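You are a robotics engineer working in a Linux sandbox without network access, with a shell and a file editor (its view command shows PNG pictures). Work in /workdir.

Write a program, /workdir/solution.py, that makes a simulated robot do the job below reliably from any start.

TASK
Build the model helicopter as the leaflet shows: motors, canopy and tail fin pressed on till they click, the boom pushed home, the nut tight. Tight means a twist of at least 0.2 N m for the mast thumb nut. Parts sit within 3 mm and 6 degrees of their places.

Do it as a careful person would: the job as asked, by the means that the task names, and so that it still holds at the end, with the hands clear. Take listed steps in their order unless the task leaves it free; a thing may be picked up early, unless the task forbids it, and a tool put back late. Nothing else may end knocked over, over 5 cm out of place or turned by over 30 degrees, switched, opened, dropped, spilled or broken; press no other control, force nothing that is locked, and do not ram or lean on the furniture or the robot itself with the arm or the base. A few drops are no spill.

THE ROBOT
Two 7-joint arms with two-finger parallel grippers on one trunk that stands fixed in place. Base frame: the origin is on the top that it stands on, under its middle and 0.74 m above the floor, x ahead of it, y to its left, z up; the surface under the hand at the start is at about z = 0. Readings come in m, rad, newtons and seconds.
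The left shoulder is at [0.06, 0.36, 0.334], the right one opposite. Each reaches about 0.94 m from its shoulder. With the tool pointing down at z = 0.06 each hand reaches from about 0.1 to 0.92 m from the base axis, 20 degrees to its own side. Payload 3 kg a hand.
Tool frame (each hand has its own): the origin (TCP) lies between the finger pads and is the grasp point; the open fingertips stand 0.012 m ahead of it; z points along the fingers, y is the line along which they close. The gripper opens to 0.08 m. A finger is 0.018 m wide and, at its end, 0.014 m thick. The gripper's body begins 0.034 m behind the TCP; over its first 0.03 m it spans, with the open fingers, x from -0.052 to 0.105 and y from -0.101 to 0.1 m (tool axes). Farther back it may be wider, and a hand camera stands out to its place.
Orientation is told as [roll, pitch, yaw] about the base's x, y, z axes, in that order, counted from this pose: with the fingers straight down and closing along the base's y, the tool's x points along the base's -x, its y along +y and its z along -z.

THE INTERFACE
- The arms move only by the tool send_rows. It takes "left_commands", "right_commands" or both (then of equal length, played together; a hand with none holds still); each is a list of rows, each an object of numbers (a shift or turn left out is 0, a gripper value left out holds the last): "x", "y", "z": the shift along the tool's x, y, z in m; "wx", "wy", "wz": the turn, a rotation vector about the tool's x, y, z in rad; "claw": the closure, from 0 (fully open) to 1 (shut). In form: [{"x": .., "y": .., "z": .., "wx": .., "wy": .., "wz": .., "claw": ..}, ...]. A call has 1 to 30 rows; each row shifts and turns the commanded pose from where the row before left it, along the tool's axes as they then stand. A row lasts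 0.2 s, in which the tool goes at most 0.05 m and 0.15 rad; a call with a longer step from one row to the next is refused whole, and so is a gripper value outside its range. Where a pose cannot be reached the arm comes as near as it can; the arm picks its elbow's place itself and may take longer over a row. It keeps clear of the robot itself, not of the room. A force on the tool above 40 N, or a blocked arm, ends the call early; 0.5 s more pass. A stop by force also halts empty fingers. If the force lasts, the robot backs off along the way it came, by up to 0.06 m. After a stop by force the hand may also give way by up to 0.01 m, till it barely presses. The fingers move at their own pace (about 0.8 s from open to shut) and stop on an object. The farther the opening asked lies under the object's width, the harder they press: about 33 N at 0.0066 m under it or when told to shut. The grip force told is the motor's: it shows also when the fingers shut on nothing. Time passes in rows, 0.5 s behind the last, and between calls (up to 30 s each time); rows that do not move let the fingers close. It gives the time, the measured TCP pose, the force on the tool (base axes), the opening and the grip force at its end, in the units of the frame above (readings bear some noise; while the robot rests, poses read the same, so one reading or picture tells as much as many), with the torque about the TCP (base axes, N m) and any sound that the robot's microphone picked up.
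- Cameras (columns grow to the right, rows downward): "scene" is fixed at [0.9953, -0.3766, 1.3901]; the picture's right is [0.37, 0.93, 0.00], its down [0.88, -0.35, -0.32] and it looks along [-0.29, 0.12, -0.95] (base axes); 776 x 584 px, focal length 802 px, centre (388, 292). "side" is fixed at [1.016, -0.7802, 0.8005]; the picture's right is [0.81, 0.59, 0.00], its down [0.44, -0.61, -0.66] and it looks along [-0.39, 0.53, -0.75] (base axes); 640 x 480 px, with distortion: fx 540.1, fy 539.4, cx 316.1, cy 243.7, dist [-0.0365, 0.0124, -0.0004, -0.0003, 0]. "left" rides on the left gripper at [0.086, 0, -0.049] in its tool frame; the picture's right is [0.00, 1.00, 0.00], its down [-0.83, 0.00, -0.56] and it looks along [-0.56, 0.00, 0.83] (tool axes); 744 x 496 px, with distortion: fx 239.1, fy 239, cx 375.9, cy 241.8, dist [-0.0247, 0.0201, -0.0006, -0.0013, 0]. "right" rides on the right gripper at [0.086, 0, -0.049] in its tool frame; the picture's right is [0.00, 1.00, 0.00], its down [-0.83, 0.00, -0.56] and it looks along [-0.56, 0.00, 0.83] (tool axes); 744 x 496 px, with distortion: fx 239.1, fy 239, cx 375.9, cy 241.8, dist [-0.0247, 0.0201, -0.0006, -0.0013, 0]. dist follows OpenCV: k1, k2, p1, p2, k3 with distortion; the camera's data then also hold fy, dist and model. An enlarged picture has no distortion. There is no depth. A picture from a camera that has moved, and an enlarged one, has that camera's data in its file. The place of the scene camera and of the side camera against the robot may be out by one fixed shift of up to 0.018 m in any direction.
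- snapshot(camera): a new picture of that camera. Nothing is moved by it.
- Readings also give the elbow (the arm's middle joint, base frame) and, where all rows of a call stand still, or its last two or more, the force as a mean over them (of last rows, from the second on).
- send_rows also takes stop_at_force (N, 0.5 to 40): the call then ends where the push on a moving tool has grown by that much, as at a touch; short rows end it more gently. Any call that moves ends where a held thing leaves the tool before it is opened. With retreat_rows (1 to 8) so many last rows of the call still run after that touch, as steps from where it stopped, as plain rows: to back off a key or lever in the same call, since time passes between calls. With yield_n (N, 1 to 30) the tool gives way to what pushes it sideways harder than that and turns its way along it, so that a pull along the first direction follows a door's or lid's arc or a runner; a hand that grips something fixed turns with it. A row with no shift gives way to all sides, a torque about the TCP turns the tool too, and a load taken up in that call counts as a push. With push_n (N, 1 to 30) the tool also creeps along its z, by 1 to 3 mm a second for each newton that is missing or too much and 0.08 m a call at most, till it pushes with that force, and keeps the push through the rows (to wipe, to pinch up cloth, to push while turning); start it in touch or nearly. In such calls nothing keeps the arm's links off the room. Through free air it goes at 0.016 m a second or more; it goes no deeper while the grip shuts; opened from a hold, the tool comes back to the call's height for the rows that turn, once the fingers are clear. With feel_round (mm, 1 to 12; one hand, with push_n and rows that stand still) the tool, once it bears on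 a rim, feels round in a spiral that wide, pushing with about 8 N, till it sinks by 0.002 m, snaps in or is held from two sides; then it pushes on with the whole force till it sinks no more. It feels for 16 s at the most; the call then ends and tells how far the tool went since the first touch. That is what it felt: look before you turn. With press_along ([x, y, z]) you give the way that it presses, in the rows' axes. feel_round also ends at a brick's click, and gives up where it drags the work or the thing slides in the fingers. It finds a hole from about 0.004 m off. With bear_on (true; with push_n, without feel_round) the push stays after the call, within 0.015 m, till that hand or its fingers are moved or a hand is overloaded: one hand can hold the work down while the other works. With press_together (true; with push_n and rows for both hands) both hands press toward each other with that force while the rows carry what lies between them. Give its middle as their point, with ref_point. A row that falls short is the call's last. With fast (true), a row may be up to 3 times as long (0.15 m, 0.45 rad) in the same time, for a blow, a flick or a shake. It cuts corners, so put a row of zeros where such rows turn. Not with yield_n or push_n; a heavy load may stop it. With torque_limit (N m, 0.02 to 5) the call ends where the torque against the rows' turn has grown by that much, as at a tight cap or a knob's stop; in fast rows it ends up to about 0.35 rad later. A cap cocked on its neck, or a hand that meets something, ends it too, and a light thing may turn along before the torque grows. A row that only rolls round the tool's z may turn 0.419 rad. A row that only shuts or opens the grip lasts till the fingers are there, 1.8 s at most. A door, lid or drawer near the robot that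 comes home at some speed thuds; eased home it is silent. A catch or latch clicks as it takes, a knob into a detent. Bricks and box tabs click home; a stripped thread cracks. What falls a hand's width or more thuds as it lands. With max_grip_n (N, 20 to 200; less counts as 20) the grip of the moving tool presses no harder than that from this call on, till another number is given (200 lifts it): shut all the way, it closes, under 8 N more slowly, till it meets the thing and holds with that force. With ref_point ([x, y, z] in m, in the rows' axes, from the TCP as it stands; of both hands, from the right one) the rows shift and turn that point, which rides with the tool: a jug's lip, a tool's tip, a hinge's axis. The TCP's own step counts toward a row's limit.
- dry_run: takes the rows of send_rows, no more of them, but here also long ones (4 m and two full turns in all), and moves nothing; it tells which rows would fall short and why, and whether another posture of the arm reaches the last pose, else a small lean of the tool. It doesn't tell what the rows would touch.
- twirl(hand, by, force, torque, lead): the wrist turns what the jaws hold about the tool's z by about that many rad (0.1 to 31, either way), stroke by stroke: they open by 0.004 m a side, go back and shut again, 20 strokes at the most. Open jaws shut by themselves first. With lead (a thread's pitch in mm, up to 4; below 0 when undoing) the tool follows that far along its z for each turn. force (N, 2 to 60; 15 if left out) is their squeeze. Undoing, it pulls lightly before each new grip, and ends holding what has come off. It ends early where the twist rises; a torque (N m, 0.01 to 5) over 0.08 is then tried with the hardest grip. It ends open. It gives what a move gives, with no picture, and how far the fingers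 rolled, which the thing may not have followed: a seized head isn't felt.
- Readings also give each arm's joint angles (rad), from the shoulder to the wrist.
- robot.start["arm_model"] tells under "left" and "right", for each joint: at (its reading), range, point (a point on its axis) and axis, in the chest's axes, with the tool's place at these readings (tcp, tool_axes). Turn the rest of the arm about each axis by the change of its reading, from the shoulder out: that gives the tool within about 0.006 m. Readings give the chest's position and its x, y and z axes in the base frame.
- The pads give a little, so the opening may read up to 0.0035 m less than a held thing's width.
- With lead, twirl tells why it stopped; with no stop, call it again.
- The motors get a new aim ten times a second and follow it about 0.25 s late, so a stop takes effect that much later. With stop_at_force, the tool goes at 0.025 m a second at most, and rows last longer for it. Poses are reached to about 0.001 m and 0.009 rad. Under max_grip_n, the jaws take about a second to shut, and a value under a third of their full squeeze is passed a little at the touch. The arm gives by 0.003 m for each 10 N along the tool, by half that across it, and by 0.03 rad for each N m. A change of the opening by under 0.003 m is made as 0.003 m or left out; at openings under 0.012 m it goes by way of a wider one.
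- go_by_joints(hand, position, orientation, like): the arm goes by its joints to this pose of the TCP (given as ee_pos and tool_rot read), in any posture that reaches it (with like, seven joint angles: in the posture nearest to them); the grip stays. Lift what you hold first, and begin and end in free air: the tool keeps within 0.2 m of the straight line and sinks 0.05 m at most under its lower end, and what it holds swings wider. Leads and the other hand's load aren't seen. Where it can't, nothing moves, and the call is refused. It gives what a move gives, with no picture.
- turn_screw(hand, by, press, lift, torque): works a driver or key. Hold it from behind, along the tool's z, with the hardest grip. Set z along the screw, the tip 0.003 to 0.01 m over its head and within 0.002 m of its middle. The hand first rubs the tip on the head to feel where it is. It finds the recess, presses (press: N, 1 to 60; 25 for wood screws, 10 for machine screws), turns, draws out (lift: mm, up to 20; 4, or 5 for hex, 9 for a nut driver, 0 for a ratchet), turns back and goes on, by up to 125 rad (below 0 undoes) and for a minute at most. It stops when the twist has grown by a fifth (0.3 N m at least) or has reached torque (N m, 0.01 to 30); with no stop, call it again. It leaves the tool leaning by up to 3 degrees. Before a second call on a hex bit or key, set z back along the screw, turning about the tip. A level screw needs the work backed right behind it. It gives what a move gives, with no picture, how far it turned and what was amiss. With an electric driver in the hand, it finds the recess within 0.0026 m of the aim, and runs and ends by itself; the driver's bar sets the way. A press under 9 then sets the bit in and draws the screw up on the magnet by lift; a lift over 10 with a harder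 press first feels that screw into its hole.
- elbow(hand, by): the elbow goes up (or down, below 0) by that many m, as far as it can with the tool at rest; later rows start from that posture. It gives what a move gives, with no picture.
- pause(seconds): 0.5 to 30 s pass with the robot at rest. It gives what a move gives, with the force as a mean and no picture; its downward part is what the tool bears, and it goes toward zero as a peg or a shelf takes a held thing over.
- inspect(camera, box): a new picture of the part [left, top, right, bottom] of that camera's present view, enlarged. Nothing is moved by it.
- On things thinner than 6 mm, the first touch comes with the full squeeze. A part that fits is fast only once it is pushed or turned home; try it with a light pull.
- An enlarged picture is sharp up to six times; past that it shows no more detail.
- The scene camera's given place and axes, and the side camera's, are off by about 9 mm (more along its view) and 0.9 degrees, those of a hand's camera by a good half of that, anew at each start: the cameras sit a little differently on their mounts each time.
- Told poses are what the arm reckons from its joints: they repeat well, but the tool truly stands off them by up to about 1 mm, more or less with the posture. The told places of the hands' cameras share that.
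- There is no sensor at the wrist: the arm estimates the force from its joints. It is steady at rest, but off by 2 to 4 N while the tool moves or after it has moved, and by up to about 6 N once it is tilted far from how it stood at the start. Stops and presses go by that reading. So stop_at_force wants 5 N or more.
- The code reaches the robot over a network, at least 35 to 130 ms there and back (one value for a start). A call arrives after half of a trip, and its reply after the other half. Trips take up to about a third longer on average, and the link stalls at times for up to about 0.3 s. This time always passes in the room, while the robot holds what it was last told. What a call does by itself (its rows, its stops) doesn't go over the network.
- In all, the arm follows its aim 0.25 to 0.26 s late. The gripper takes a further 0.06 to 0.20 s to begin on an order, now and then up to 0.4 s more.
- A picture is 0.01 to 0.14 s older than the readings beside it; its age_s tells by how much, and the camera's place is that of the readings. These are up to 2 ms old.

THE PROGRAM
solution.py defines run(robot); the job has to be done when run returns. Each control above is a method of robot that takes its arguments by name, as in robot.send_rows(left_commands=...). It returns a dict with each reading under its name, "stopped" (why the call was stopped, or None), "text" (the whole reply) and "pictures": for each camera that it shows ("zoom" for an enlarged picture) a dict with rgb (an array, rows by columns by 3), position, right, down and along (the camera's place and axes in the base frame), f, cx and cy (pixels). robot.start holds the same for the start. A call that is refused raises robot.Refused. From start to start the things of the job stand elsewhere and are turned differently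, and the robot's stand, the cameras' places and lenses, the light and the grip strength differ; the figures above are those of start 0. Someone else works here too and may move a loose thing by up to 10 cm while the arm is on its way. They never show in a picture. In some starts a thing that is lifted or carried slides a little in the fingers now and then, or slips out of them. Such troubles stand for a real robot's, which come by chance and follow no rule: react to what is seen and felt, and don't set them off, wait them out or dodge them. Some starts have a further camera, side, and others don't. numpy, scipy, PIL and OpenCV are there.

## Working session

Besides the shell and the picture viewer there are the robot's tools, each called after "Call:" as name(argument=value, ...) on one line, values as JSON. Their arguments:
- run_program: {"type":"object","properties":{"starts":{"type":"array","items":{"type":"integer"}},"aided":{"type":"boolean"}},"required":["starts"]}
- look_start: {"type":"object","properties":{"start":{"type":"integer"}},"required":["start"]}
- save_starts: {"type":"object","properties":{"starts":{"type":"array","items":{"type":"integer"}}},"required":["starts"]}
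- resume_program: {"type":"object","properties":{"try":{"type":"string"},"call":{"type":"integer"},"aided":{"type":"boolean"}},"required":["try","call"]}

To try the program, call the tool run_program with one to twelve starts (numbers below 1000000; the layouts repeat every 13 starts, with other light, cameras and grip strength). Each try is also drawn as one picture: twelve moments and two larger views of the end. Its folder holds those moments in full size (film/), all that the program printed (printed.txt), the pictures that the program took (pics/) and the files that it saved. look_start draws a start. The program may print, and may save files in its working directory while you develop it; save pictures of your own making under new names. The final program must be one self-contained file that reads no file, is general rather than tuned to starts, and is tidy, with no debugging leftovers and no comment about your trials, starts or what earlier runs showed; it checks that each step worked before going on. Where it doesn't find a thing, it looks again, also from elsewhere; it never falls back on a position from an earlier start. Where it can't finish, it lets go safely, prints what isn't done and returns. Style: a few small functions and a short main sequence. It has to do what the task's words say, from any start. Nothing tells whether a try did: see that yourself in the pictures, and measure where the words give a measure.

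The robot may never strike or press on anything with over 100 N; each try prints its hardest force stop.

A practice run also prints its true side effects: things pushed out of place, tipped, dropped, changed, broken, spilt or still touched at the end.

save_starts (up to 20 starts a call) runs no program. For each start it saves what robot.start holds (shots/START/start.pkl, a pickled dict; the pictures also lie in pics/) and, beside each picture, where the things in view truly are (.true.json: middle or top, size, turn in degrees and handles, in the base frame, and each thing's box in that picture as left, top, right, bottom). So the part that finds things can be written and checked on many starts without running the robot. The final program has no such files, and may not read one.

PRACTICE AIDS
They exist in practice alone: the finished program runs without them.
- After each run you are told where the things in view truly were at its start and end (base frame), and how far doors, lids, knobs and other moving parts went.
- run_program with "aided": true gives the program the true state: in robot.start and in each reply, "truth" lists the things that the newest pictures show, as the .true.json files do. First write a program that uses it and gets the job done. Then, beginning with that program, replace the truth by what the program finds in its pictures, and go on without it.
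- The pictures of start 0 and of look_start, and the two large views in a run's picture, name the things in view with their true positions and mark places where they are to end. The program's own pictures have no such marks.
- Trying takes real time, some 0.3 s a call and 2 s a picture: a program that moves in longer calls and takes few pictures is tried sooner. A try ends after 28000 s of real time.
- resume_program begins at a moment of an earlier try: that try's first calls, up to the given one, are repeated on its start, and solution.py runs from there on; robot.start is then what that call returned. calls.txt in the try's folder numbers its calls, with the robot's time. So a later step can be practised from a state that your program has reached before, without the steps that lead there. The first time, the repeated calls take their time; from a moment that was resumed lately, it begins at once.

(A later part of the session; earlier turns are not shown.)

```bash
cd /workdir && ls && wc -l src/*.py dev/dbg.py && cat src/a_geo.py src/b_models.py
```

```text
dev
m.png
m0.png
m1.png
old
pics
runs
shots
solution.py
src
start0
  125 src/a_geo.py
  141 src/b_models.py
  180 src/c_see.py
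  208 src/d_arm.py
  180 src/e_plan.py
  301 src/f_work.py
  101 dev/dbg.py
 1236 total
"""Builds the model helicopter. Lengths are in mm, angles in degrees, forces in N."""
import contextlib
import functools
import itertools
import re
from typing import NamedTuple

import cv2
import numpy as np
from numpy.linalg import inv, norm
from scipy.spatial import cKDTree
from scipy.spatial.transform import Rotation


class Trouble(Exception):
    """A step did not work."""


# ---------------------------------------------------------------- geometry

def frame(place=(0, 0, 0), turn=(0, 0, 0)):
    """Pose from a place and a rotation vector."""
    pose = np.eye(4)
    pose[:3, :3] = Rotation.from_rotvec(turn, degrees=True).as_matrix()
    pose[:3, 3] = place
    return pose


def level(x=0.0, y=0.0, z=0.0, yaw=0.0):
    return frame((x, y, z), (0, 0, yaw))


def turn_of(pose):
    return Rotation.from_matrix(pose[:3, :3]).as_rotvec(degrees=True)


def yaw_of(pose):
    return np.degrees(np.arctan2(pose[1, 0], pose[0, 0]))


def apply(pose, points):
    return (np.reshape(points, (-1, 3)) @ pose[:3, :3].T + pose[:3, 3]).reshape(np.shape(points))


def unit(vectors):
    return vectors / (norm(vectors, axis=-1, keepdims=True) + 1e-12)


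def grid(spans, step):
    return np.array(list(itertools.product(*(np.arange(-(s // step), s // step + 1) * step for s in spans))), float)


def batches(values):
    return np.array_split(values, len(values) // 500 + 1)


def lathe(profile, x=0, y=0, sides=32):
    """Upright body of revolution from (radius, height) pairs."""
    a = np.arange(sides) * 2 * np.pi / sides
    return np.array([np.c_[x + r * np.cos(a), y + r * np.sin(a), np.full(sides, z)] for r, z in profile])


def rod(profile, y=0, z=0):
    """Body of revolution along x from (radius, x) pairs."""
    return lathe(profile, y, z, 12)[..., [2, 0, 1]]


def disc(radius, z, x=0):
    return lathe([(radius, z), (radius, z + 0.02)], x)


def prism(outline, low, high, axis=2):
    return np.array([np.insert(np.array(outline, float), axis, end, axis=1) for end in (low, high)])


def box(x0, x1, y0, y1, z0, z1):
    return prism([(x0, y0), (x1, y0), (x1, y1), (x0, y1)], z0, z1)


class Shape:
    """A union of convex bodies, each a stack of outlines, with points on its edges within reach of its origin."""

    def __init__(self, bodies, step=1.0, reach=np.inf):
        self.bodies, self.hulls, edges = bodies, [], []
        for corner in bodies:
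            ahead, sides = np.roll(corner, -1, 1), corner.shape[1]
            caps = np.repeat(unit(np.cross(corner, ahead).sum(1))[:, None], sides, 1)
            walls = unit(np.cross(ahead[1:] - corner[:-1], corner[1:] - ahead[:-1]))
            normal = np.concatenate([caps[:1], walls, caps[-1:]])
            outward = np.concatenate([corner[:1], corner]) - corner.mean((0, 1))
            normal *= np.sign((outward * normal).sum(-1, keepdims=True))
            edges += [np.stack([corner, ahead, normal[:-1], normal[1:]], 2),
                      np.stack([corner[:-1], corner[1:], normal[1:-1], np.roll(normal[1:-1], 1, 1)], 2)]
            planes = normal.reshape(-1, 3)[sides - 1:1 - sides]
            self.hulls.append((planes, (corner.reshape(-1, 3) @ planes.T).max(0)))
        edges = np.concatenate([e.reshape(-1, 4, 3) for e in edges])
        counts = np.ceil((norm(edges[:, 1] - edges[:, 0], axis=1) - 0.1) / step).clip(0).astype(int)
        share = np.concatenate([(np.arange(n) + 0.5) / n for n in counts if n])[:, None]
        edges = np.repeat(edges, counts, 0)
        points = edges[:, 0] * (1 - share) + edges[:, 1] * share
        self.points, edges = (values[norm(points, axis=1) < reach] for values in (points, edges))
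        self.tangents, self.faces = unit(edges[:, 1] - edges[:, 0]), edges[:, 2:]
        self.radius = norm(self.points, axis=1).max()

    def distance(self, points):
        """How far the nearest of the points stays away."""
        return min((points @ planes.T - offsets).max(1).min() for planes, offsets in self.hulls)

    def hides(self, points, eye):
        hidden = np.zeros(len(points), bool)
        for planes, offsets in self.hulls:
            rate = (eye - points) @ planes.T
            cross = (offsets - 0.1 - points @ planes.T) / np.where(rate == 0, 1e-9, rate)
            hidden |= np.where(rate < 0, cross, 0).max(1) < np.where(rate >= 0, cross, 1).min(1).clip(max=1)
        return hidden

    def outline(self, pose, eye, others=()):
        """Points and tangents of the edges that show from the eye, with other (shape, pose) in the way."""
        facing = ((apply(inv(pose), eye) - self.points)[:, None] * self.faces).sum(2) > 0
        sharp = (self.faces[:, 0] * self.faces[:, 1]).sum(1) < 0.8
        shown = np.flatnonzero((facing[:, 0] != facing[:, 1]) | (sharp & facing[:, 0]))
        for shape, at in [(self, pose), *others]:
            shown = shown[~shape.hides(apply(inv(at) @ pose, self.points[shown]), apply(inv(at), eye))]
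        return apply(pose, self.points[shown]), self.tangents[shown] @ pose[:3, :3].T


# ---------------------------------------------------------------- the hand and the kit

CAMERA = frame((86, 0, -49)) @ frame(turn=(0, -34.23, 0)) @ level(yaw=90)


def fingers(opening):
    def section(x, y0, y1, z):
        return [(-x, y0, z), (x, y0, z), (x, y1, z), (-x, y1, z)]
    pad = [(-8.7, -5.7), (8.7, -5.7), (8.7, 9.7), (5.95, 11.86), (-5.95, 11.86), (-8.7, 9.7)]
    root = [(11.64, -33), (11.64, -24), (12.64, -23), (16.5, -23), (17.54, -24), (17.54, -33)]
    bodies = [prism(pad, 0, 9.53, 1), prism(pad, 9.53, 14.44, 1), prism(root, -10.41, 10.41, 0),
              np.array([section(8.7, 8.19, 15.74, -5.7), section(10.41, 17.54, 25.34, -22.68)]),
              box(-10.41, 10.41, 17.54, 25.33, -33, -22.68)]
    return [(body + (0, opening / 2, 0)) * (1, side, 1) for body in bodies for side in (1, -1)]


HAND = [box(-20, 20, -101, 101, -60, -34), box(-32, 32, -103, 103, -100, -60), box(-53, -30, -16, 16, -81, -46),
        prism([(92.7, -50.5), (107.9, -71), (89.1, -83), (74.2, -63.9)], -12.5, 12.5, 1),
        prism([(78, -69.6), (82, -78), (30.7, -98), (27, -90)], -6, 6, 1),
        lathe([(46, -150), (46, -100)], sides=12), lathe([(90, -300), (135, -230), (135, -180), (70, -125)], sides=12)]


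# Colours against the mat's, as logarithms of brightness, red over green and blue over green.
BLACK, GREY, WHITE, GREEN = (-0.38, 0.11, 0.1), (0.29, 0.1, 0.1), (0.77, 0.12, 0.07), (0.14, -0.42, -0.31)
RED, BLUE, YELLOW, BRASS = (-0.3, 0.95, 0.02), (-0.05, -0.35, 0.6), (0.43, 0.27, -0.8), (-0.06, 0.36, -0.85)


class Part(Shape):
    """A shape with a colour on some of its bodies; it looks the same again after a turn by period (0 if round)."""

    def __init__(self, colour, period, painted, plain=(), stands=(0,)):
        super().__init__([*painted, *plain])
        self.colour, self.period, self.painted, self.stands = np.array(colour), period, painted, stands


def hub(radius, height):
    return [lathe([(radius, 0), (radius, height - 0.5), (radius - 0.5, height)]), disc(3.3, height)]


def gear(colour):
    return Part(colour, 0, [lathe([(31, 0), (31, 4)])], hub(9, 14))


def motor(colour, top):
    return Part(colour, 0, [lathe([(9, 13.7), (9, 27.2), (8.2, 28)])],
                [lathe([(9, 0), (9, 13.7)]), lathe([(4.2, top - 7), (4.2, top)])])


def rotor(colour, hand):
    pieces = ([(9, 4.6), (30, 5.4), (30, -7), (9, -4.6)],
              [(30, 5.4), (50, 15), (143, 9), (148, -4), (145, -7), (52, -9.4), (30, -7)])
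    blades = [prism(np.array(piece) * (end, end * hand), 0.5, 3) for piece in pieces for end in (1, -1)]
    return Part(colour, 180, blades, hub(9, 16))


def canopy():
    a = np.radians(np.linspace(0, 180, 19))
    across, up = np.sign(np.cos(a)) * np.abs(np.cos(a)) ** 0.57, np.abs(np.sin(a)) ** 0.57
    sections = zip((0, 12, 24, 38, 52, 64, 74, 84), (24, 24.5, 24.5, 24, 23, 20.6, 15.7, 2.5),
                   (41.5, 42.6, 42, 39, 33, 28, 20, 4))
    shell = np.array([np.c_[np.full(19, -x), width * across, height * up] for x, width, height in sections])
    under = 0.97 * shell + 0.03 * shell.mean((0, 1))
    return Part(RED, 360, [under[:3], under[5:]], [shell])


PARTS = {
    'chassis': Part(BLACK, 360, [box(-112, 87, -24, 24, 28, 32)], [
        box(51, 87, -9.5, 9.5, 32, 51), box(87, 87.02, -5.1, 5.1, 36.3, 46.7),
        lathe([(11, 32), (9, 62)]), lathe([(3, 62), (3, 188), (2, 189)]),
        box(-101.9, -99.7, -15.1, 15.1, 32, 38), box(-54.3, -52.1, -15.1, 15.1, 32, 38),
        box(-101.9, -52.1, -15.1, -12.9, 32, 38), box(-101.9, -52.1, 12.9, 15.1, 32, 38),
        *(lathe([(12.5, 32), (12.5, 44)], x) for x in (-36, 36)), *(disc(10.5, 44, x) for x in (-36, 36)),
        *(rod([(2.6, -80), (2.6, 90)], y, 2.6) for y in (-42, 42))]),
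    'black rotor': rotor(BLACK, -1), 'yellow rotor': rotor(YELLOW, 1),
    'boom': Part(WHITE, 360, [box(0, 190, -4.9, 4.9, 0, 9.6), *(
        prism([(127, 0), (145, 0), (153, 32 * end), (143, 32 * end)], 9.6, 11.6) for end in (1, -1))],
        [lathe([(2.5, 9.6), (2.5, 17), (1.5, 18)], 180)], stands=(12, 0)),
    'canopy': canopy(),
    'white gear': gear(WHITE), 'grey gear': gear(GREY),
    'balance bar': Part(BLACK, 180, [
        hub(8, 14)[0], *(rod([(4, 66 * end), (4, 82 * end), (2, 84 * end)], 0, 4) for end in (1, -1))],
        [disc(3.3, 14), rod([(1.2, -66), (1.2, 66)], 0, 4)]),
    'battery': Part(GREEN, 180, [
        np.array([box(c - 22, 22 - c, c - 12, 12 - c, z, z)[0] for c, z in ((0, 0), (0, 19), (1, 20))])]),
    'swash plate': Part(BLUE, 90, [lathe([(15, 0), (15, 6)])], hub(9, 14) + [
        lathe([(1.5, 6), (1.5, 9)], x, y, 12) for x, y in ((12, 0), (0, 12), (-12, 0), (0, -12))]),
    'blue motor': motor(BLUE, 48), 'red motor': motor(RED, 35),
    'nut': Part(BRASS, 0, [lathe([(11, 0), (11, 12.5)])],
                [lathe([(9.8, 12.5), (9.2, 15.1), (7.5, 17.3), (4.9, 19), (1.7, 19.9)])]),
    'fin': Part(RED, 360, [lathe([(7, 0), (7, 11)]), prism([(-7, 11), (8.5, 11), (19, 42), (8, 42)], -1.8, 1.8, 1)]),
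    'sleeve': Part(WHITE, 0, [disc(6, 26)], hub(6.5, 26)),
}
MAT, DOWN = 9, np.array((0, 0, -1))
BOARD = Shape([box(-165 + rim, 165 - rim, -420 + rim, 420 - rim, 0, 0.02) for rim in (0, 8)], 4)

ANY, LENGTHWISE = tuple(range(0, 360, 15)), tuple(a + b for a in (0, 180) for b in range(-60, 61, 15))


class Step(NamedTuple):
    """How a part is held, and where it goes in the chassis frame (x toward the tail, z up the mast)."""
    name: str
    seat: np.ndarray
    depth: float                # from the first touch to the seat
    hold: tuple                 # the grasp point, in the part's frame
    leans: tuple = (42,)
    headings: tuple = ANY       # of the hand against the part
    way: tuple = (0, 0, -1)     # in which the part goes on
    slack: float = 3.5          # how far short of its seat it may stop when it has gone on properly
    press: tuple = ()           # the tool's place and opening for pressing it home
    clicks: bool = False
    steady: 'Step' = None       # what the other hand holds meanwhile


def on_mast(name, height, hold, yaw=0, **more):
    return Step(name, level(z=height, yaw=yaw), 189 - height, (0, 0, hold), **more)


BOOM = level(55, 0, 36.7) @ frame(turn=(0, 0.7, 0))
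NOSE, TAIL = Step('canopy', None, 0, (-24, 0, 22), (42,), (0,)), Step('fin', None, 0, (0, 0, 14.5), (0,), (0,))
STEPS = [
    Step('red motor', level(-36, 0, 32), 12, (0, 0, 27.5), (20, 30), press=((0, 0, 46), 10.5), clicks=True),
    Step('blue motor', level(36, 0, 32), 12, (0, 0, 27.5), (20, 30), press=((0, 0, 46), 10.5), clicks=True),
    Step('battery', level(-77, 0, 32), 6, (0, 0, 21), (30, 45), (0, 180), slack=3),
    Step('canopy', level(-50.7, 0, 32), 20, (-26, 0, 22), (15, 30), (0, 180), slack=4.5,
         press=((-16, 0, 60), 0), clicks=True),
    on_mast('white gear', 62, 19.7), on_mast('grey gear', 76, 19.7), on_mast('swash plate', 89.7, 15),
    Step('boom', BOOM, 32, (100, 0, 5), (0, 15), (0, 180), (-1, 0, 0), 20, ((204, 0, 11), 0), steady=NOSE),
    Step('fin', BOOM @ level(180, 0, 9.6), 8, (0, 0, 14.5), (0, 15), (0, 180), slack=3,
         press=((0, 0, 25.5), 7.5), clicks=True, steady=NOSE),
    on_mast('black rotor', 103.5, 19, headings=LENGTHWISE), on_mast('sleeve', 119.4, 22),
    on_mast('yellow rotor', 145.3, 19, headings=LENGTHWISE),
    on_mast('balance bar', 161.2, 20, 90, headings=LENGTHWISE),
    on_mast('nut', 177, 13.5, leans=(0,), slack=8.5, steady=TAIL),
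]


def width_of(name, grip):
    """The part's width between the pads, with the tool at the given pose against it."""
    x, y, z = apply(inv(grip), PARTS[name].points).T
    return np.ptp(y[(np.abs(x) < 8) & (np.abs(y) < 40) & (z > -6) & (z < 11)])
```

```bash
cd /workdir && cat src/c_see.py
```

```text
# ---------------------------------------------------------------- pictures

class Picture:
    """An undistorted picture from a camera at a known pose, with the things that block its view."""

    def __init__(self, data, pose, blockers=()):
        self.rgb, self.f, self.centre = data['rgb'], data['f'], np.array([data['cx'], data['cy']])
        self.pose, self.blockers = pose, list(blockers)
        self.size = np.array(self.rgb.shape[1::-1])
        self.smooth = cv2.GaussianBlur(np.sqrt(self.rgb.astype(np.float32) + 10), (0, 0), 0.8)

    def project(self, points):
        x, y, z = np.moveaxis(apply(inv(self.pose), points), -1, 0)
        scale = self.f / np.maximum(z, 1)
        return np.stack([x * scale + self.centre[0], y * scale + self.centre[1]], -1)

    def at(self, image, points, *layer):
        column, row = np.moveaxis(self.project(points), -1, 0).astype(int)
        return image[(row.clip(0, self.size[1] - 1), column.clip(0, self.size[0] - 1), *layer)]

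    def sample(self, image, pixels):
        return cv2.remap(image, (pixels - 0.5).astype(np.float32), None, cv2.INTER_CUBIC,
                         borderMode=cv2.BORDER_REPLICATE)

    def edges(self, shape, pose):
        """The shape's edge points in view, their pixels and the edges' normals in the picture."""
        points, tangents = shape.outline(pose, self.pose[:3, 3], self.blockers)
        pixels = self.project(points)
        normals = unit(self.project(points + 0.1 * tangents) - pixels)[:, ::-1] * (-1, 1)
        inside = ((pixels > 4) & (pixels < self.size - 4)).all(1)
        return points[inside], pixels[inside], normals[inside]

    def misses(self, pixels, normals, reach):
        """How far along each normal the likeliest edge lies, in pixels; NaN where there is none."""
        steps = np.arange(-reach - 2, reach + 2.1, 0.5)
        line = pixels[:, None] + steps[:, None] * normals[:, None]
        profile = sum(self.sample(self.smooth, line + k * normals[:, None, ::-1] * (-1, 1)) for k in (-1.5, 0, 1.5))
        slope, steps = norm(profile[:, 4:] - profile[:, :-4], axis=2) / 3, steps[3:-3]
        before, here, after = slope[:, :-2], slope[:, 1:-1], slope[:, 2:]
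        merit = (here >= before) * (here > after) * (here > 0.35) * np.sqrt(here) * np.exp(-(steps / reach) ** 2)
        found = steps + 0.25 * (before - after) / np.minimum(before - 2 * here + after, -1e-6)
        return np.where(merit.max(1) > 0, found[np.arange(len(found)), merit.argmax(1)], np.nan)

    def agreement(self, shape, pose, shifts, slack):
        """For each shift of the pose, the share of the shape's edges that the picture shows within the slack."""
        points, _, normals = self.edges(shape, pose)
        if not len(points):
            return np.zeros(len(shifts))
        some = slice(None, None, len(points) // 200 + 1)
        sector = np.round(np.arctan2(normals[some, 1], normals[some, 0]) / np.pi * 8).astype(int) % 8
        radius = max(1, slack * self.f / apply(inv(self.pose), points)[:, 2].mean())
        nearness = np.exp(-0.5 * (np.arange(256) / radius) ** 2)
        return np.concatenate([nearness[self.at(self.edge_distances, points[some] + few[:, None], sector)].mean(1)
                               for few in batches(shifts)])

    def edge_distances(self):
        """The distance to the nearest edge, for each pixel and each of eight directions."""
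        dx, dy = (cv2.Sobel(self.smooth, cv2.CV_32F, *order, scale=0.25) for order in ((1, 0), (0, 1)))
        xx, xy, yy = (dx * dx).sum(2), (dx * dy).sum(2), (dy * dy).sum(2)
        strength, angle = np.sqrt(xx + yy), np.arctan2(2 * xy, xx - yy)
        edge = (strength > 0.5) & (strength > 1.2 * cv2.blur(strength, (5, 5)))
        blank = ((~edge | (np.cos(angle - k * np.pi / 4) < 0.75)).astype(np.uint8) for k in range(8))
        return np.dstack([cv2.convertScaleAbs(cv2.distanceTransform(mask, cv2.DIST_L2, 3).clip(0, 255)) for mask in blank])


def search(views, pose, spans, step):
    """The pose nearby whose edges the (picture, shape) views show best, and how well, from 0 to 1.

    The six spans are shifts along the pose's axes and turns about them, told as ways of the shape's rim.
    """
    shifts = grid(spans[:3], step) @ pose[:3, :3].T
    poses = [pose @ frame(turn=np.degrees(way / views[0][1].radius)) for way in grid(spans[3:], step)]
    scores = np.array([np.mean([picture.agreement(shape, turned, shifts, 0.7 * step) for picture, shape in views], 0)
                       for turned in poses])
    turn, shift = np.unravel_index(scores.argmax(), scores.shape)
    return frame(shifts[shift]) @ poses[turn], scores.max()


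def refine(views, pose, expected, doubt):
    """Fits a pose to the edges in the views; doubt is how far each of its six values may stray from the expected.

    Returns the pose and the share of the edges that were found.
    """
    outlines = [(picture, *picture.edges(shape, pose)[::2]) for picture, shape in views]
    outlines = [(picture, apply(inv(pose), points), normals) for picture, points, normals in outlines if len(points)]
    if not outlines:
        return pose, 0.0
    for reach in (8, 6, 4, 3, 2, 2):
        slopes, misses = [], []
        for picture, points, normals in outlines:
            pixels, seen = picture.project(apply(pose, points)), inv(picture.pose) @ pose
            across = np.c_[normals * picture.f, -(normals * (pixels - picture.centre)).sum(1)]
            pull = across / apply(seen, points)[:, 2:] @ seen[:3, :3]
            slopes.append(np.c_[pull, np.radians(np.cross(points, pull))])
            misses.append(picture.misses(pixels, normals, reach))
        misses = np.concatenate(misses)
        slope, miss = np.concatenate(slopes)[np.isfinite(misses)], misses[np.isfinite(misses)]
        back, trust, step = inv(pose) @ expected, 1 / np.square(doubt), np.zeros(6)
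        for _ in range(8):
            weighted = slope.T * 0.2 / (1 + ((miss - slope @ step) / (0.25 * reach)) ** 2)
            step = np.linalg.solve(weighted @ slope + np.diag(trust),
                                   weighted @ miss + trust * np.r_[back[:3, 3], turn_of(back)])
        pose = pose @ frame(step[:3], step[3:])
    return pose, np.sum(np.abs(miss) < 1.2) / len(misses)


def match(views, expected, spans, doubt, step=2.0):
    """Searches coarsely, then finely, and fits."""
    pose, _ = search(views, expected, spans, step)
    pose, _ = search(views, pose, np.minimum(spans, step), step / 3)
    return refine(views, pose, expected, doubt)


class TopView(Picture):
    """Pictures from one place, joined into one that shows an area of the table from straight above."""

    def __init__(self, tiles, corner, size, scale=0.55):
        eye, (rows, columns) = tiles[0].pose[:3, 3], np.int32(np.divide(size, scale))
        corners = np.float32([(0, 0), (columns, 0), (columns, rows), (0, rows)])
        ground = np.c_[corners[:, ::-1] * scale + corner, [MAT] * 4]
        rgb = np.zeros((rows, columns, 3), np.float32)
        for tile in tiles:
            warp = cv2.getPerspectiveTransform(np.float32(tile.project(ground) - 0.5), corners - 0.5)
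            colours = cv2.warpPerspective(tile.rgb, warp, (columns, rows), None, cv2.INTER_CUBIC, cv2.BORDER_REPLICATE)
            inside = cv2.warpPerspective(np.pad(np.ones(tile.size[::-1] - 4, np.uint8), 2), warp, (columns, rows)) > 0
            both = inside & rgb.any(2)
            gain = np.median(rgb[both] / (colours[both] + 0.5), axis=0) if both.any() else 1
            rgb[inside] = (colours[inside] + np.float32(0.5)) * np.float32(gain)
        cy, cx = (eye[:2] - corner) / scale
        super().__init__(dict(rgb=rgb, f=(eye[2] - MAT) / scale, cx=cx, cy=cy), level(*eye, 90) @ frame(turn=(180, 0, 0)))

    def balance(self, mat):
        """Tells each pixel's colour against that at the given points of the mat."""
        logs = np.log(cv2.GaussianBlur(self.rgb, (0, 0), 1) + 8)
        pixels = self.project(mat)
        logs -= np.median(self.at(logs, mat[((pixels > 0) & (pixels < self.size)).all(1)]), axis=0)
        self.tones = np.dstack([logs.mean(2), logs[..., 0] - logs[..., 1], logs[..., 2] - logs[..., 1]])
        self.unclaimed = np.pad(np.ones(self.size[::-1] - 2, np.uint8), 1)

    def claim(self, shape, pose):
        """Takes a thing that has been found out of the further search."""
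        for body in shape.bodies:
            outline = cv2.convexHull(self.project(apply(pose, body.reshape(-1, 3))).astype(np.int32))
            cv2.fillConvexPoly(self.unclaimed, outline, 0)

    def candidates(self, part, rest, places):
        """The few poses at which the part's colour best fills its outline, each with that merit."""
        spread = 0.04 + 0.3 * norm(part.colour[1:])
        unlike = np.square((self.tones - np.float32(part.colour)) / np.float32((0.33, spread, spread))).sum(2)
        like = np.exp(-0.5 * unlike) * self.unclaimed
        paint = Shape([apply(rest, body) for body in part.painted])
        some = np.random.default_rng(0).choice(len(paint.points), 60)
        points, outward = paint.points[some], unit(paint.faces[some].sum(1) * (1, 1, 0))
        places = places[self.at(cv2.dilate(like, np.ones((75, 75), np.uint8)), places + points.mean(0) * (0, 0, 1)) > 0.5]
        yaws = np.linspace(0, part.period, int(np.radians(part.period) * part.radius / 6) + 1, endpoint=False)
        merits = np.zeros((len(yaws), len(places)))
        for merit, yaw in zip(merits, yaws):
            for offset, weight in ((-2, 1), (5, -0.5)):
                samples = apply(level(yaw=yaw), points - points.mean(0) + offset * outward) + points.mean(0) * (0, 0, 1)
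                merit += weight * np.concatenate([self.at(like, few[:, None] + samples).mean(1) for few in batches(places)])
        for _ in range(6 if len(places) else 0):
            turn, place = np.unravel_index(merits.argmax(), merits.shape)
            yield level(*places[place], yaws[turn]) @ frame(points.mean(0) * (-1, -1, 0)) @ rest, merits.max()
            merits[np.ix_(np.cos(np.radians(yaws - yaws[turn])) > 0.7, norm(places - places[place], axis=1) < 12)] = -1


def find(views, part, places, last_seen=None):
    """The likeliest pose of a part that stands at one of the places, and its merit from 0 to 1."""
    def climb(view, pose, filled):
        for span, step in ((8, 2), (4.5, 1.5), (1, 1)):
            pose, agreed = search([(view, part)], pose, (span, span, 0, 0, 0, span * bool(part.period)), step)
        return agreed * filled ** 0.5, pose

    found = [(0, None)] + [climb(view, last_seen, 0.6) for view in views if last_seen is not None]
    if max(merit for merit, _ in found) < 0.45:
        for view, height in itertools.product(views, part.stands):
            found += [climb(view, *option) for option in view.candidates(part, level(z=height), places) if option[1] > 0.15]
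    return max(found, key=lambda option: option[0])[::-1]
```

```bash
cd /workdir && cat src/d_arm.py
```

```text
# ---------------------------------------------------------------- the arms

PALM, BODY = Shape(HAND[:1], 20), Shape(HAND, 20)


@functools.cache
def jaws(opening):
    return Shape(fingers(opening), 20)


def grip_pose(place, heading, lean):
    """Tool pose with the camera's side toward the heading and the fingers leaning that way."""
    return level(*place, heading) @ frame(turn=(180, 0, 0)) @ frame(turn=(0, lean, 0))


def heading_of(tool):
    return np.degrees(np.arctan2(tool[0, 1], -tool[1, 1]))


def camera_pose(data):
    pose = frame(1000 * np.array(data['position']))
    pose[:3, :3] = Rotation.from_matrix(np.c_[data['right'], data['down'], data['along']]).as_matrix()
    return pose


def rows_along(poses):
    steps = (inv(a) @ b for a, b in zip(poses, poses[1:]))
    return [dict(zip(('x', 'y', 'z', 'wx', 'wy', 'wz'), np.r_[s[:3, 3] / 1000, np.radians(turn_of(s))].tolist()))
            for s in steps]


class Arm:
    """One arm with its gripper and hand camera."""

    def __init__(self, robot, side):
        self.robot, self.side, self.reply = robot, side, robot.start
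        self.lens = robot.start['pictures'][side]
        self.least_heading = -75 if side == 'left' else 25
        self.mount, self.correction = inv(self.pose) @ camera_pose(self.lens), np.eye(4)
        self.shoulder = 1000 * np.add(robot.start['arm_model'][side]['point'][0], robot.start['chest position'])
        self.parking = grip_pose((430, self.shoulder[1] * 1.35 - 110, 340), 180, 0)
        self.aim, self.unloaded, self.clicked = self.pose, self.force, False
        self.other = None
        self.part = self.held = None        # the name of what it carries, and that thing's pose against the tool
        self.steadies = None                # the step whose part it holds still

    @property
    def pose(self):
        pose = frame(1000 * np.array(self.reply[self.side + '_ee_pos']))
        pose[:3, :3] = Rotation.from_euler('xyz', self.reply[self.side + '_tool_rot']).as_matrix() * (-1, 1, -1)
        return pose

    @property
    def opening(self):
        return 1000 * self.reply[self.side + '_opening']

    @property
    def force(self):
        return np.array(self.reply[self.side + '_ft_force'])

    def shapes(self):
        """The hand and its load, each with its pose against the tool."""
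        load = [(PARTS[self.part], self.held)] if self.part else []
        return [(jaws(round(self.opening)), np.eye(4)), *load]

    def heading(self, pose):
        """The pose's heading, counted within the range through which this wrist can roll."""
        return (heading_of(pose) - self.least_heading) % 360 + self.least_heading

    def path(self, goals, step=45, swing_step=7.5):
        """Poses at most a row apart that lead from the present aim through the goals."""
        poses = [self.aim]
        for goal in goals:
            here = poses[-1]
            shift, swing = goal[:3, 3] - here[:3, 3], self.heading(goal) - self.heading(here)
            tilt = turn_of(inv(level(yaw=swing) @ here) @ goal)
            count = int(max(norm(shift) / step, np.hypot(swing, norm(tilt)) / swing_step)) + 1
            for share in np.arange(1, count + 1) / count:
                poses.append(level(*(here[:3, 3] + share * shift), share * swing) @ frame(-here[:3, 3]) @ here
                             @ frame(turn=share * tilt))
        return poses

    def reaches(self, *goals):
        self.other.make_way()
        reply = self.robot.dry_run(**{self.side + '_commands': rows_along(self.path(goals, 1000, 80))})
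        return 'every row is in reach' in reply['text']

    def send(self, rows, **options):
        """Plays rows and tells why they were stopped, if they were."""
        for first in range(0, len(rows), 30):
            self.reply = self.robot.send_rows(**{self.side + '_commands': rows[first:first + 30]}, **options)
            self.clicked |= bool(re.search('heard.*(snap|click)', self.reply['text']))
            if self.reply['stopped']:
                self.aim = self.pose
                return self.reply['stopped']

    def follow(self, *goals, step=45, **options):
        rows, self.aim = rows_along(self.path(goals, step)), goals[-1]
        return self.send(rows, **options)

    def catch_up(self):
        """Draws the aim toward the measured pose, and tells how far the two were apart."""
        miss = inv(self.aim) @ self.pose
        apart = max(norm(miss[:3, 3]), 2 * norm(turn_of(miss)))
        gain = 1 if apart > 2.5 else 0.6
        self.aim = self.aim @ frame(gain * miss[:3, 3], gain * turn_of(miss))
        return apart

    def move(self, *goals, **options):
        """Moves through free air and makes sure of the arrival."""
        for _ in range(3):
            stopped = self.follow(*goals, **options)
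            apart, goals = self.catch_up(), goals[-1:]
            if not stopped and apart < 2.5:
                return
            if stopped or apart > 25:
                break
        raise Trouble(f'the {self.side} arm did not get where it should ({stopped or "out of reach"})')

    def settle(self, goal, tip=(0, 0, 0)):
        """Moves to a pose and corrects till a point that rides with the tool stands close to its place."""
        for _ in range(5):
            self.move(goal, step=15)
            if norm(apply(goal, tip) - apply(self.pose, tip)) < 0.5:
                break
        self.unloaded = self.force

    def rise(self, height):
        self.move(level(z=max(0, height - self.aim[2, 3])) @ self.aim)

    def make_way(self):
        """Goes to its own side, unless it holds something."""
        if not (self.part or self.steadies) and norm(self.aim[:3, 3] - self.parking[:3, 3]) > 10:
            self.rise(300)
            self.move(self.parking)

    def open_to(self, width, **options):
        self.send([{'claw': float(np.clip(1 - width / 80, 0, 1))}], **options)

    def bear(self, way, force, stroke=8):
        """Creeps along a straight line till the tool pushes that hard, or till something clicks."""
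        start, self.clicked = self.pose, False
        outward = unit((start[:3, 3] - self.shoulder) * (1, 1, 0))      # a downward push makes the arm give this way
        for _ in range(25):
            felt, gone = self.force - self.unloaded, (self.pose - start)[:3, 3]
            push, drift = -felt @ way, 0.08 * felt - gone
            if abs(force - push) < 1.5 or self.clicked or abs(gone @ way) > stroke:
                break
            step = 0.3 * np.clip(force - push, -6, 6) * (way + 0.3 * way[2] * (push > 2) * outward)
            if self.follow(frame(step + drift - (drift @ way) * way) @ self.aim):
                break

    def relax(self):
        """Gives way till the tool no longer pushes on anything."""
        for _ in range(8):
            felt = self.force - self.unloaded
            if norm(felt) < 3:
                break
            self.follow(frame(felt * (0.2, 0.2, 0.3)) @ self.aim)
        self.aim = self.pose

    def feel_in(self, way, force):
        """Feels round for the hole that the load has missed, and pushes it in."""
        self.send([{}] * 10, push_n=force, press_along=(self.aim[:3, :3].T @ way).tolist(), feel_round=2.5)
        self.relax()

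    def twist(self):
        """The torque about the upright, as a mean of several readings."""
        return np.mean([self.robot.pause(seconds=0.5)[self.side + '_ft_torque'][2] for _ in range(8)])

    def look(self, points, margin=8):
        """An enlarged picture of the points."""
        size, f = np.array(self.lens['rgb'].shape[1::-1]), self.lens['f']
        seen = apply(inv(self.pose @ self.mount @ self.correction), points)
        pixels = seen[:, :2] / seen[:, 2:].clip(20) * f + (self.lens['cx'], self.lens['cy'])
        low, high = pixels.min(0).clip(0, size), pixels.max(0).clip(0, size)
        half = size / 2 * np.clip(((high - low + 2 * margin * f / seen[:, 2].clip(20).min()) / size).max(), 1 / 6, 1)
        middle = np.clip((low + high) / 2, half, size - half)
        window = np.r_[middle - half, middle + half].round().astype(int).tolist()
        data = self.robot.inspect(camera=self.side, box=window)['pictures']['zoom']
        picture = Picture(data, camera_pose(data) @ self.correction)
        picture.tool = camera_pose(data) @ inv(self.mount)
        picture.blockers = [(PALM, picture.tool), (jaws(round(self.opening)), picture.tool)]
        return picture

    def calibrate(self):
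        """Finds how the camera sits on its mount from pictures of the fingers."""
        views = []
        for width in (12, 44, 80):
            self.open_to(width)
            shape = Shape(fingers(self.opening))
            picture = self.look(apply(self.pose, shape.points), 16)
            picture.pose, picture.blockers = CAMERA, []
            views.append((picture, shape))
        pose, share = match(views, np.eye(4), (24, 24, 24, 0, 0, 0), (9, 9, 9, 1, 1, 1))
        if share < 0.4:
            raise Trouble(f'the {self.side} camera does not show the fingers clearly')
        self.correction = inv(self.mount) @ inv(pose) @ CAMERA

    def overview(self, x, y):
        """A view from above of the table around a place."""
        self.rise(330)
        self.move(grip_pose((x, y, 330), 180, 15))
        corners = [(x + dx, y + dy) for dx in (-250, 0) for dy in (-380, 0)]
        tiles = [self.look(box(a, a + 250, b, b + 380, MAT, MAT)[0], 5) for a, b in corners]
        return TopView(tiles, corners[0], (500, 760))
```

```bash
cd /workdir && cat src/e_plan.py
```

```text
# ---------------------------------------------------------------- the bench

class Bench:
    """What is known of the board and of the things on it."""

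    def __init__(self, robot):
        self.arms = [Arm(robot, side) for side in ('left', 'right')]
        self.arms[1].other, self.arms[0].other = self.arms
        self.loose = {}             # poses in the base frame, the chassis among them
        self.fitted = {}            # poses in the chassis frame
        self.home = set()           # the parts that are pressed home or tight
        self.board = self.pegs = None
        self.refused = robot.Refused

    def poses(self):
        return {**self.loose, **{name: self.loose['chassis'] @ seat for name, seat in self.fitted.items()}}

    def model(self, without=None):
        """The bodies of the helicopter as far as it is built."""
        return PARTS['chassis'].bodies + [apply(seat, body) for name, seat in self.fitted.items() if name != without
                                          for body in PARTS[name].bodies]

    def survey(self, wanted, aside=0):
        """Finds the loose parts from above; aside shifts the places from which the cameras look."""
        for arm in self.arms:
            arm.make_way()
        views = [arm.overview(560, y + aside) for arm, y in zip(self.arms, (160, -380))]
        if self.board is None:
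            edges = [(view, BOARD) for view in views]
            board, share = match(edges, level(560, -110, MAT), (120, 300, 0, 0, 0, 120), (99, 99, 0.1, 0.01, 0.01, 9), 5)
            if share < 0.35:
                raise Trouble('the board is not in view')
            self.board = board
        for view in views:
            view.balance(apply(self.board, grid((150, 400, 0), 10)))
        places, missing = apply(self.board, grid((165, 420, 0), 3.5)), []
        for name, part in PARTS.items():
            if name == 'chassis':
                part = Part(BLACK, 360, part.painted, self.model()[1:])
            if name not in self.fitted:
                pose, merit = find(views, part, places, self.loose.get(name))
                if merit > 0.3:
                    self.loose[name] = pose
                    for view in views:
                        view.claim(part, pose)
                elif name in wanted:
                    missing.append(name)
        if missing:
            raise Trouble(f'not found: {", ".join(missing)}')
        if self.pegs is None:
            self.pegs = np.concatenate([apply(self.loose[name], part.points[::20]) for name, part in PARTS.items()])

    def obstacles(self, without=None):
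        """Points on the things and under them, and on a slope behind the board that stands for the leaflet."""
        slope = [(-170 - 0.5 * (z + MAT), y, z) for y in range(-540, 541, 12) for z in range(0, 270, 12)]
        things = np.concatenate([apply(pose, PARTS[name].points[::3])
                                 for name, pose in self.poses().items() if name != without])
        return np.concatenate([apply(self.board, slope), things, *(things[::4] * (1, 1, k) for k in (0.3, 0.55, 0.8))])

    def room(self, shapes, pose, obstacles):
        """The gap that (shape, offset) pairs leave to the obstacles and the mat, up to 30."""
        gaps = [30]
        for shape, offset in shapes:
            corners = np.concatenate([body.reshape(-1, 3) for body in shape.bodies])
            near = apply(inv(pose @ offset), obstacles)
            near = near[((near > corners.min(0) - 30) & (near < corners.max(0) + 30)).all(1)]
            gaps += [shape.distance(near) if len(near) else 30, apply(pose @ offset, corners)[:, 2].min() - MAT]
        return min(gaps)

    def awkwardness(self, arm, pose, opening, obstacles):
        """Grows as the hand nears other things, the end of the arm's reach or the end of the wrist's roll."""
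        body, tips = (self.room([(shape, np.eye(4))], pose, obstacles) for shape in (BODY, jaws(round(opening))))
        if body < 1.5 or tips < 0.3:
            return np.inf
        wrist = apply(pose, (0, 0, -207)) - arm.shoulder
        bearing = np.degrees(np.arctan2(wrist[1], wrist[0]))
        roll, inward = arm.heading(pose) - bearing - 160, -np.sign(arm.shoulder[1]) * bearing
        return (np.exp(-body / 8) * 4 + np.exp(-tips / 3) + np.exp((norm(wrist) - 700) / 40) + (roll / 140) ** 4
                + np.exp((inward - 42) / 5))

    def grips(self, step, arms, height):
        """The arms, and the poses of their tools against a part at that height."""
        x, y, z = step.hold
        return [(arm, grip_pose((x, y, max(z, MAT - height + 0.7 + 15 * np.cos(np.radians(lean - 37)))), heading, lean))
                for arm, lean, heading in itertools.product(arms, step.leans, step.headings)]

    def best_grip(self, step, arms, opening=None):
        """The least awkward arm and grip for a part where it is."""
        pose, obstacles = self.poses()[step.name], self.obstacles(step.name)
        options = [(self.awkwardness(arm, pose @ grip, width_of(step.name, grip) + 14 if opening is None else opening,
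                                     obstacles), arm, grip) for arm, grip in self.grips(step, arms, pose[2, 3])]
        for arm, grip in ranked(options)[:20]:
            if arm.reaches(level(z=100) @ pose @ grip, pose @ grip):
                return arm, grip
        raise Trouble(f'no hand can get at the {step.name}')

    def deliveries(self, step, height):
        """The ways to hold a part, taken at that height, at its seat: (awkwardness, arm, grip, seat, width)."""
        base, obstacles, options = level(z=drop_of(step)) @ self.loose['chassis'], self.obstacles(step.name), []
        for arm, grip in self.grips(step, self.workers(step), height):
            width = width_of(step.name, grip)
            seats = [step.seat @ level(yaw=turn) for turn in range(0, 360, PARTS[step.name].period or 45)]
            costs = [self.awkwardness(arm, base @ seat @ grip, width + 9, obstacles) for seat in seats]
            options.append((min(costs), arm, grip, seats[np.argmin(costs)], width))
        return [option for option in options if option[0] < np.inf]

    def transfers(self, start, deliveries, obstacles):
        """The deliveries of a part that stands at start, with the awkwardness of taking it added."""
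        return [(cost + self.awkwardness(arm, start @ grip, width + 14, obstacles), arm, grip, seat)
                for cost, arm, grip, seat, width in deliveries]

    def plan(self, step):
        """The arm, grip and seat that take a part to its place least awkwardly, or None."""
        start, base, up = self.loose[step.name], level(z=drop_of(step)) @ self.loose['chassis'], level(z=120)
        options = self.transfers(start, self.deliveries(step, start[2, 3]), self.obstacles(step.name))
        for arm, grip, seat in ranked(options)[:20]:
            if arm.reaches(up @ start @ grip, start @ grip, up @ start @ grip, up @ base @ seat @ grip, base @ seat @ grip):
                return arm, grip, seat

    def nearest_arm(self, place):
        return min(self.arms, key=lambda arm: norm(arm.shoulder[:2] - place))

    def workers(self, step):
        """The arms that may do a step: if one has to steady the model, the other."""
        if not step.steady:
            return self.arms
        leftward = (self.loose['chassis'] @ step.seat)[1, 3] > self.poses()[step.steady.name][1, 3]
        return self.arms[:1] if leftward else self.arms[1:]

    def free_spot(self, arm, step):
        """A pose on the bare mat at which the hand can leave its load and take it up again well."""
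        obstacles, outline = self.obstacles(), PARTS[arm.part].points[::25]
        taken = cKDTree(np.r_[obstacles, self.pegs, apply(self.board, BOARD.points)][:, :2])
        poses = [self.board @ level(*place, yaw) for place in grid((120, 360, 0), 30) for yaw in range(0, 360, 90)]
        crowding = [np.exp(-taken.query(apply(pose, outline)[:, :2])[0].min() / 15)
                    + norm(pose[:3, 3] - arm.aim[:3, 3]) / 2000 for pose in poses]
        deliveries, options = self.deliveries(step, MAT)[::1 if PARTS[arm.part].period else 5], []
        for k in np.argsort(crowding)[:40]:
            now = self.awkwardness(arm, level(z=2) @ poses[k] @ inv(arm.held), arm.opening + 9, obstacles)
            again = min([50] + [option[0] for option in self.transfers(poses[k], deliveries, obstacles)])
            options.append((3 * crowding[k] + now + again, k))
        return poses[min(options)[1]]

    def viewpoint(self, arm, hover, entry, way):
        """A pose near the hover from which the camera sees the entry clearly and about along the way in."""
        probes, obstacles, options = entry + grid((10, 10, 10), 5), self.obstacles(), []
        for offset in itertools.product((-75, -50, -25, 0), (-25, 0, 25), (10, 40, 70)):
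            pose = frame(apply(level(yaw=heading_of(hover)), offset)) @ hover
            seen = apply(inv(pose @ CAMERA), probes)
            shown = (np.abs(seen[:, :2]) < seen[:, 2:] * (1.3, 0.85)).all(1)
            for shape, at in [(PALM, np.eye(4)), *arm.shapes()]:
                shown &= ~shape.hides(apply(inv(pose @ at), probes), (inv(at) @ CAMERA)[:3, 3])
            slant = np.arccos(unit(entry - (pose @ CAMERA)[:3, 3]) @ way)
            tight = max(0, 10 - self.room([(BODY, np.eye(4)), *arm.shapes()], pose, obstacles))
            options.append((tight - shown.mean() + 0.4 * slant + norm(offset) / 500, pose))
        return min(options, key=lambda option: option[0])[1]

    def travel(self, arm, goal):
        """Moves up, across and down, as low as the things on the way allow, with the other arm out of the way."""
        arm.other.make_way()
        obstacles, shapes = self.obstacles(), [(BODY, np.eye(4)), *arm.shapes()]
        needed = min(14, self.room(shapes, goal, obstacles)) - 2
        for height in (70, 100, 140, 190, 240, 290):
            way = [level(z=max(0, height - pose[2, 3])) @ pose for pose in (arm.aim, goal)]
            poses = arm.path(way, 15)[len(arm.path(way[:1], 15)):]
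            if all(self.room(shapes, pose, obstacles) > needed for pose in poses):
                break
        arm.move(*way, goal)


def ranked(options):
    """The feasible ones of (cost, *choice) options, without their costs and the cheapest first."""
    return [option[1:] for option in sorted(options, key=lambda option: option[0]) if option[0] < np.inf]


def drop_of(step):
    """How far above its seat a part has to be let go for the mast to stay clear of the hand."""
    return max(0, step.depth - step.hold[2] - 90)
```

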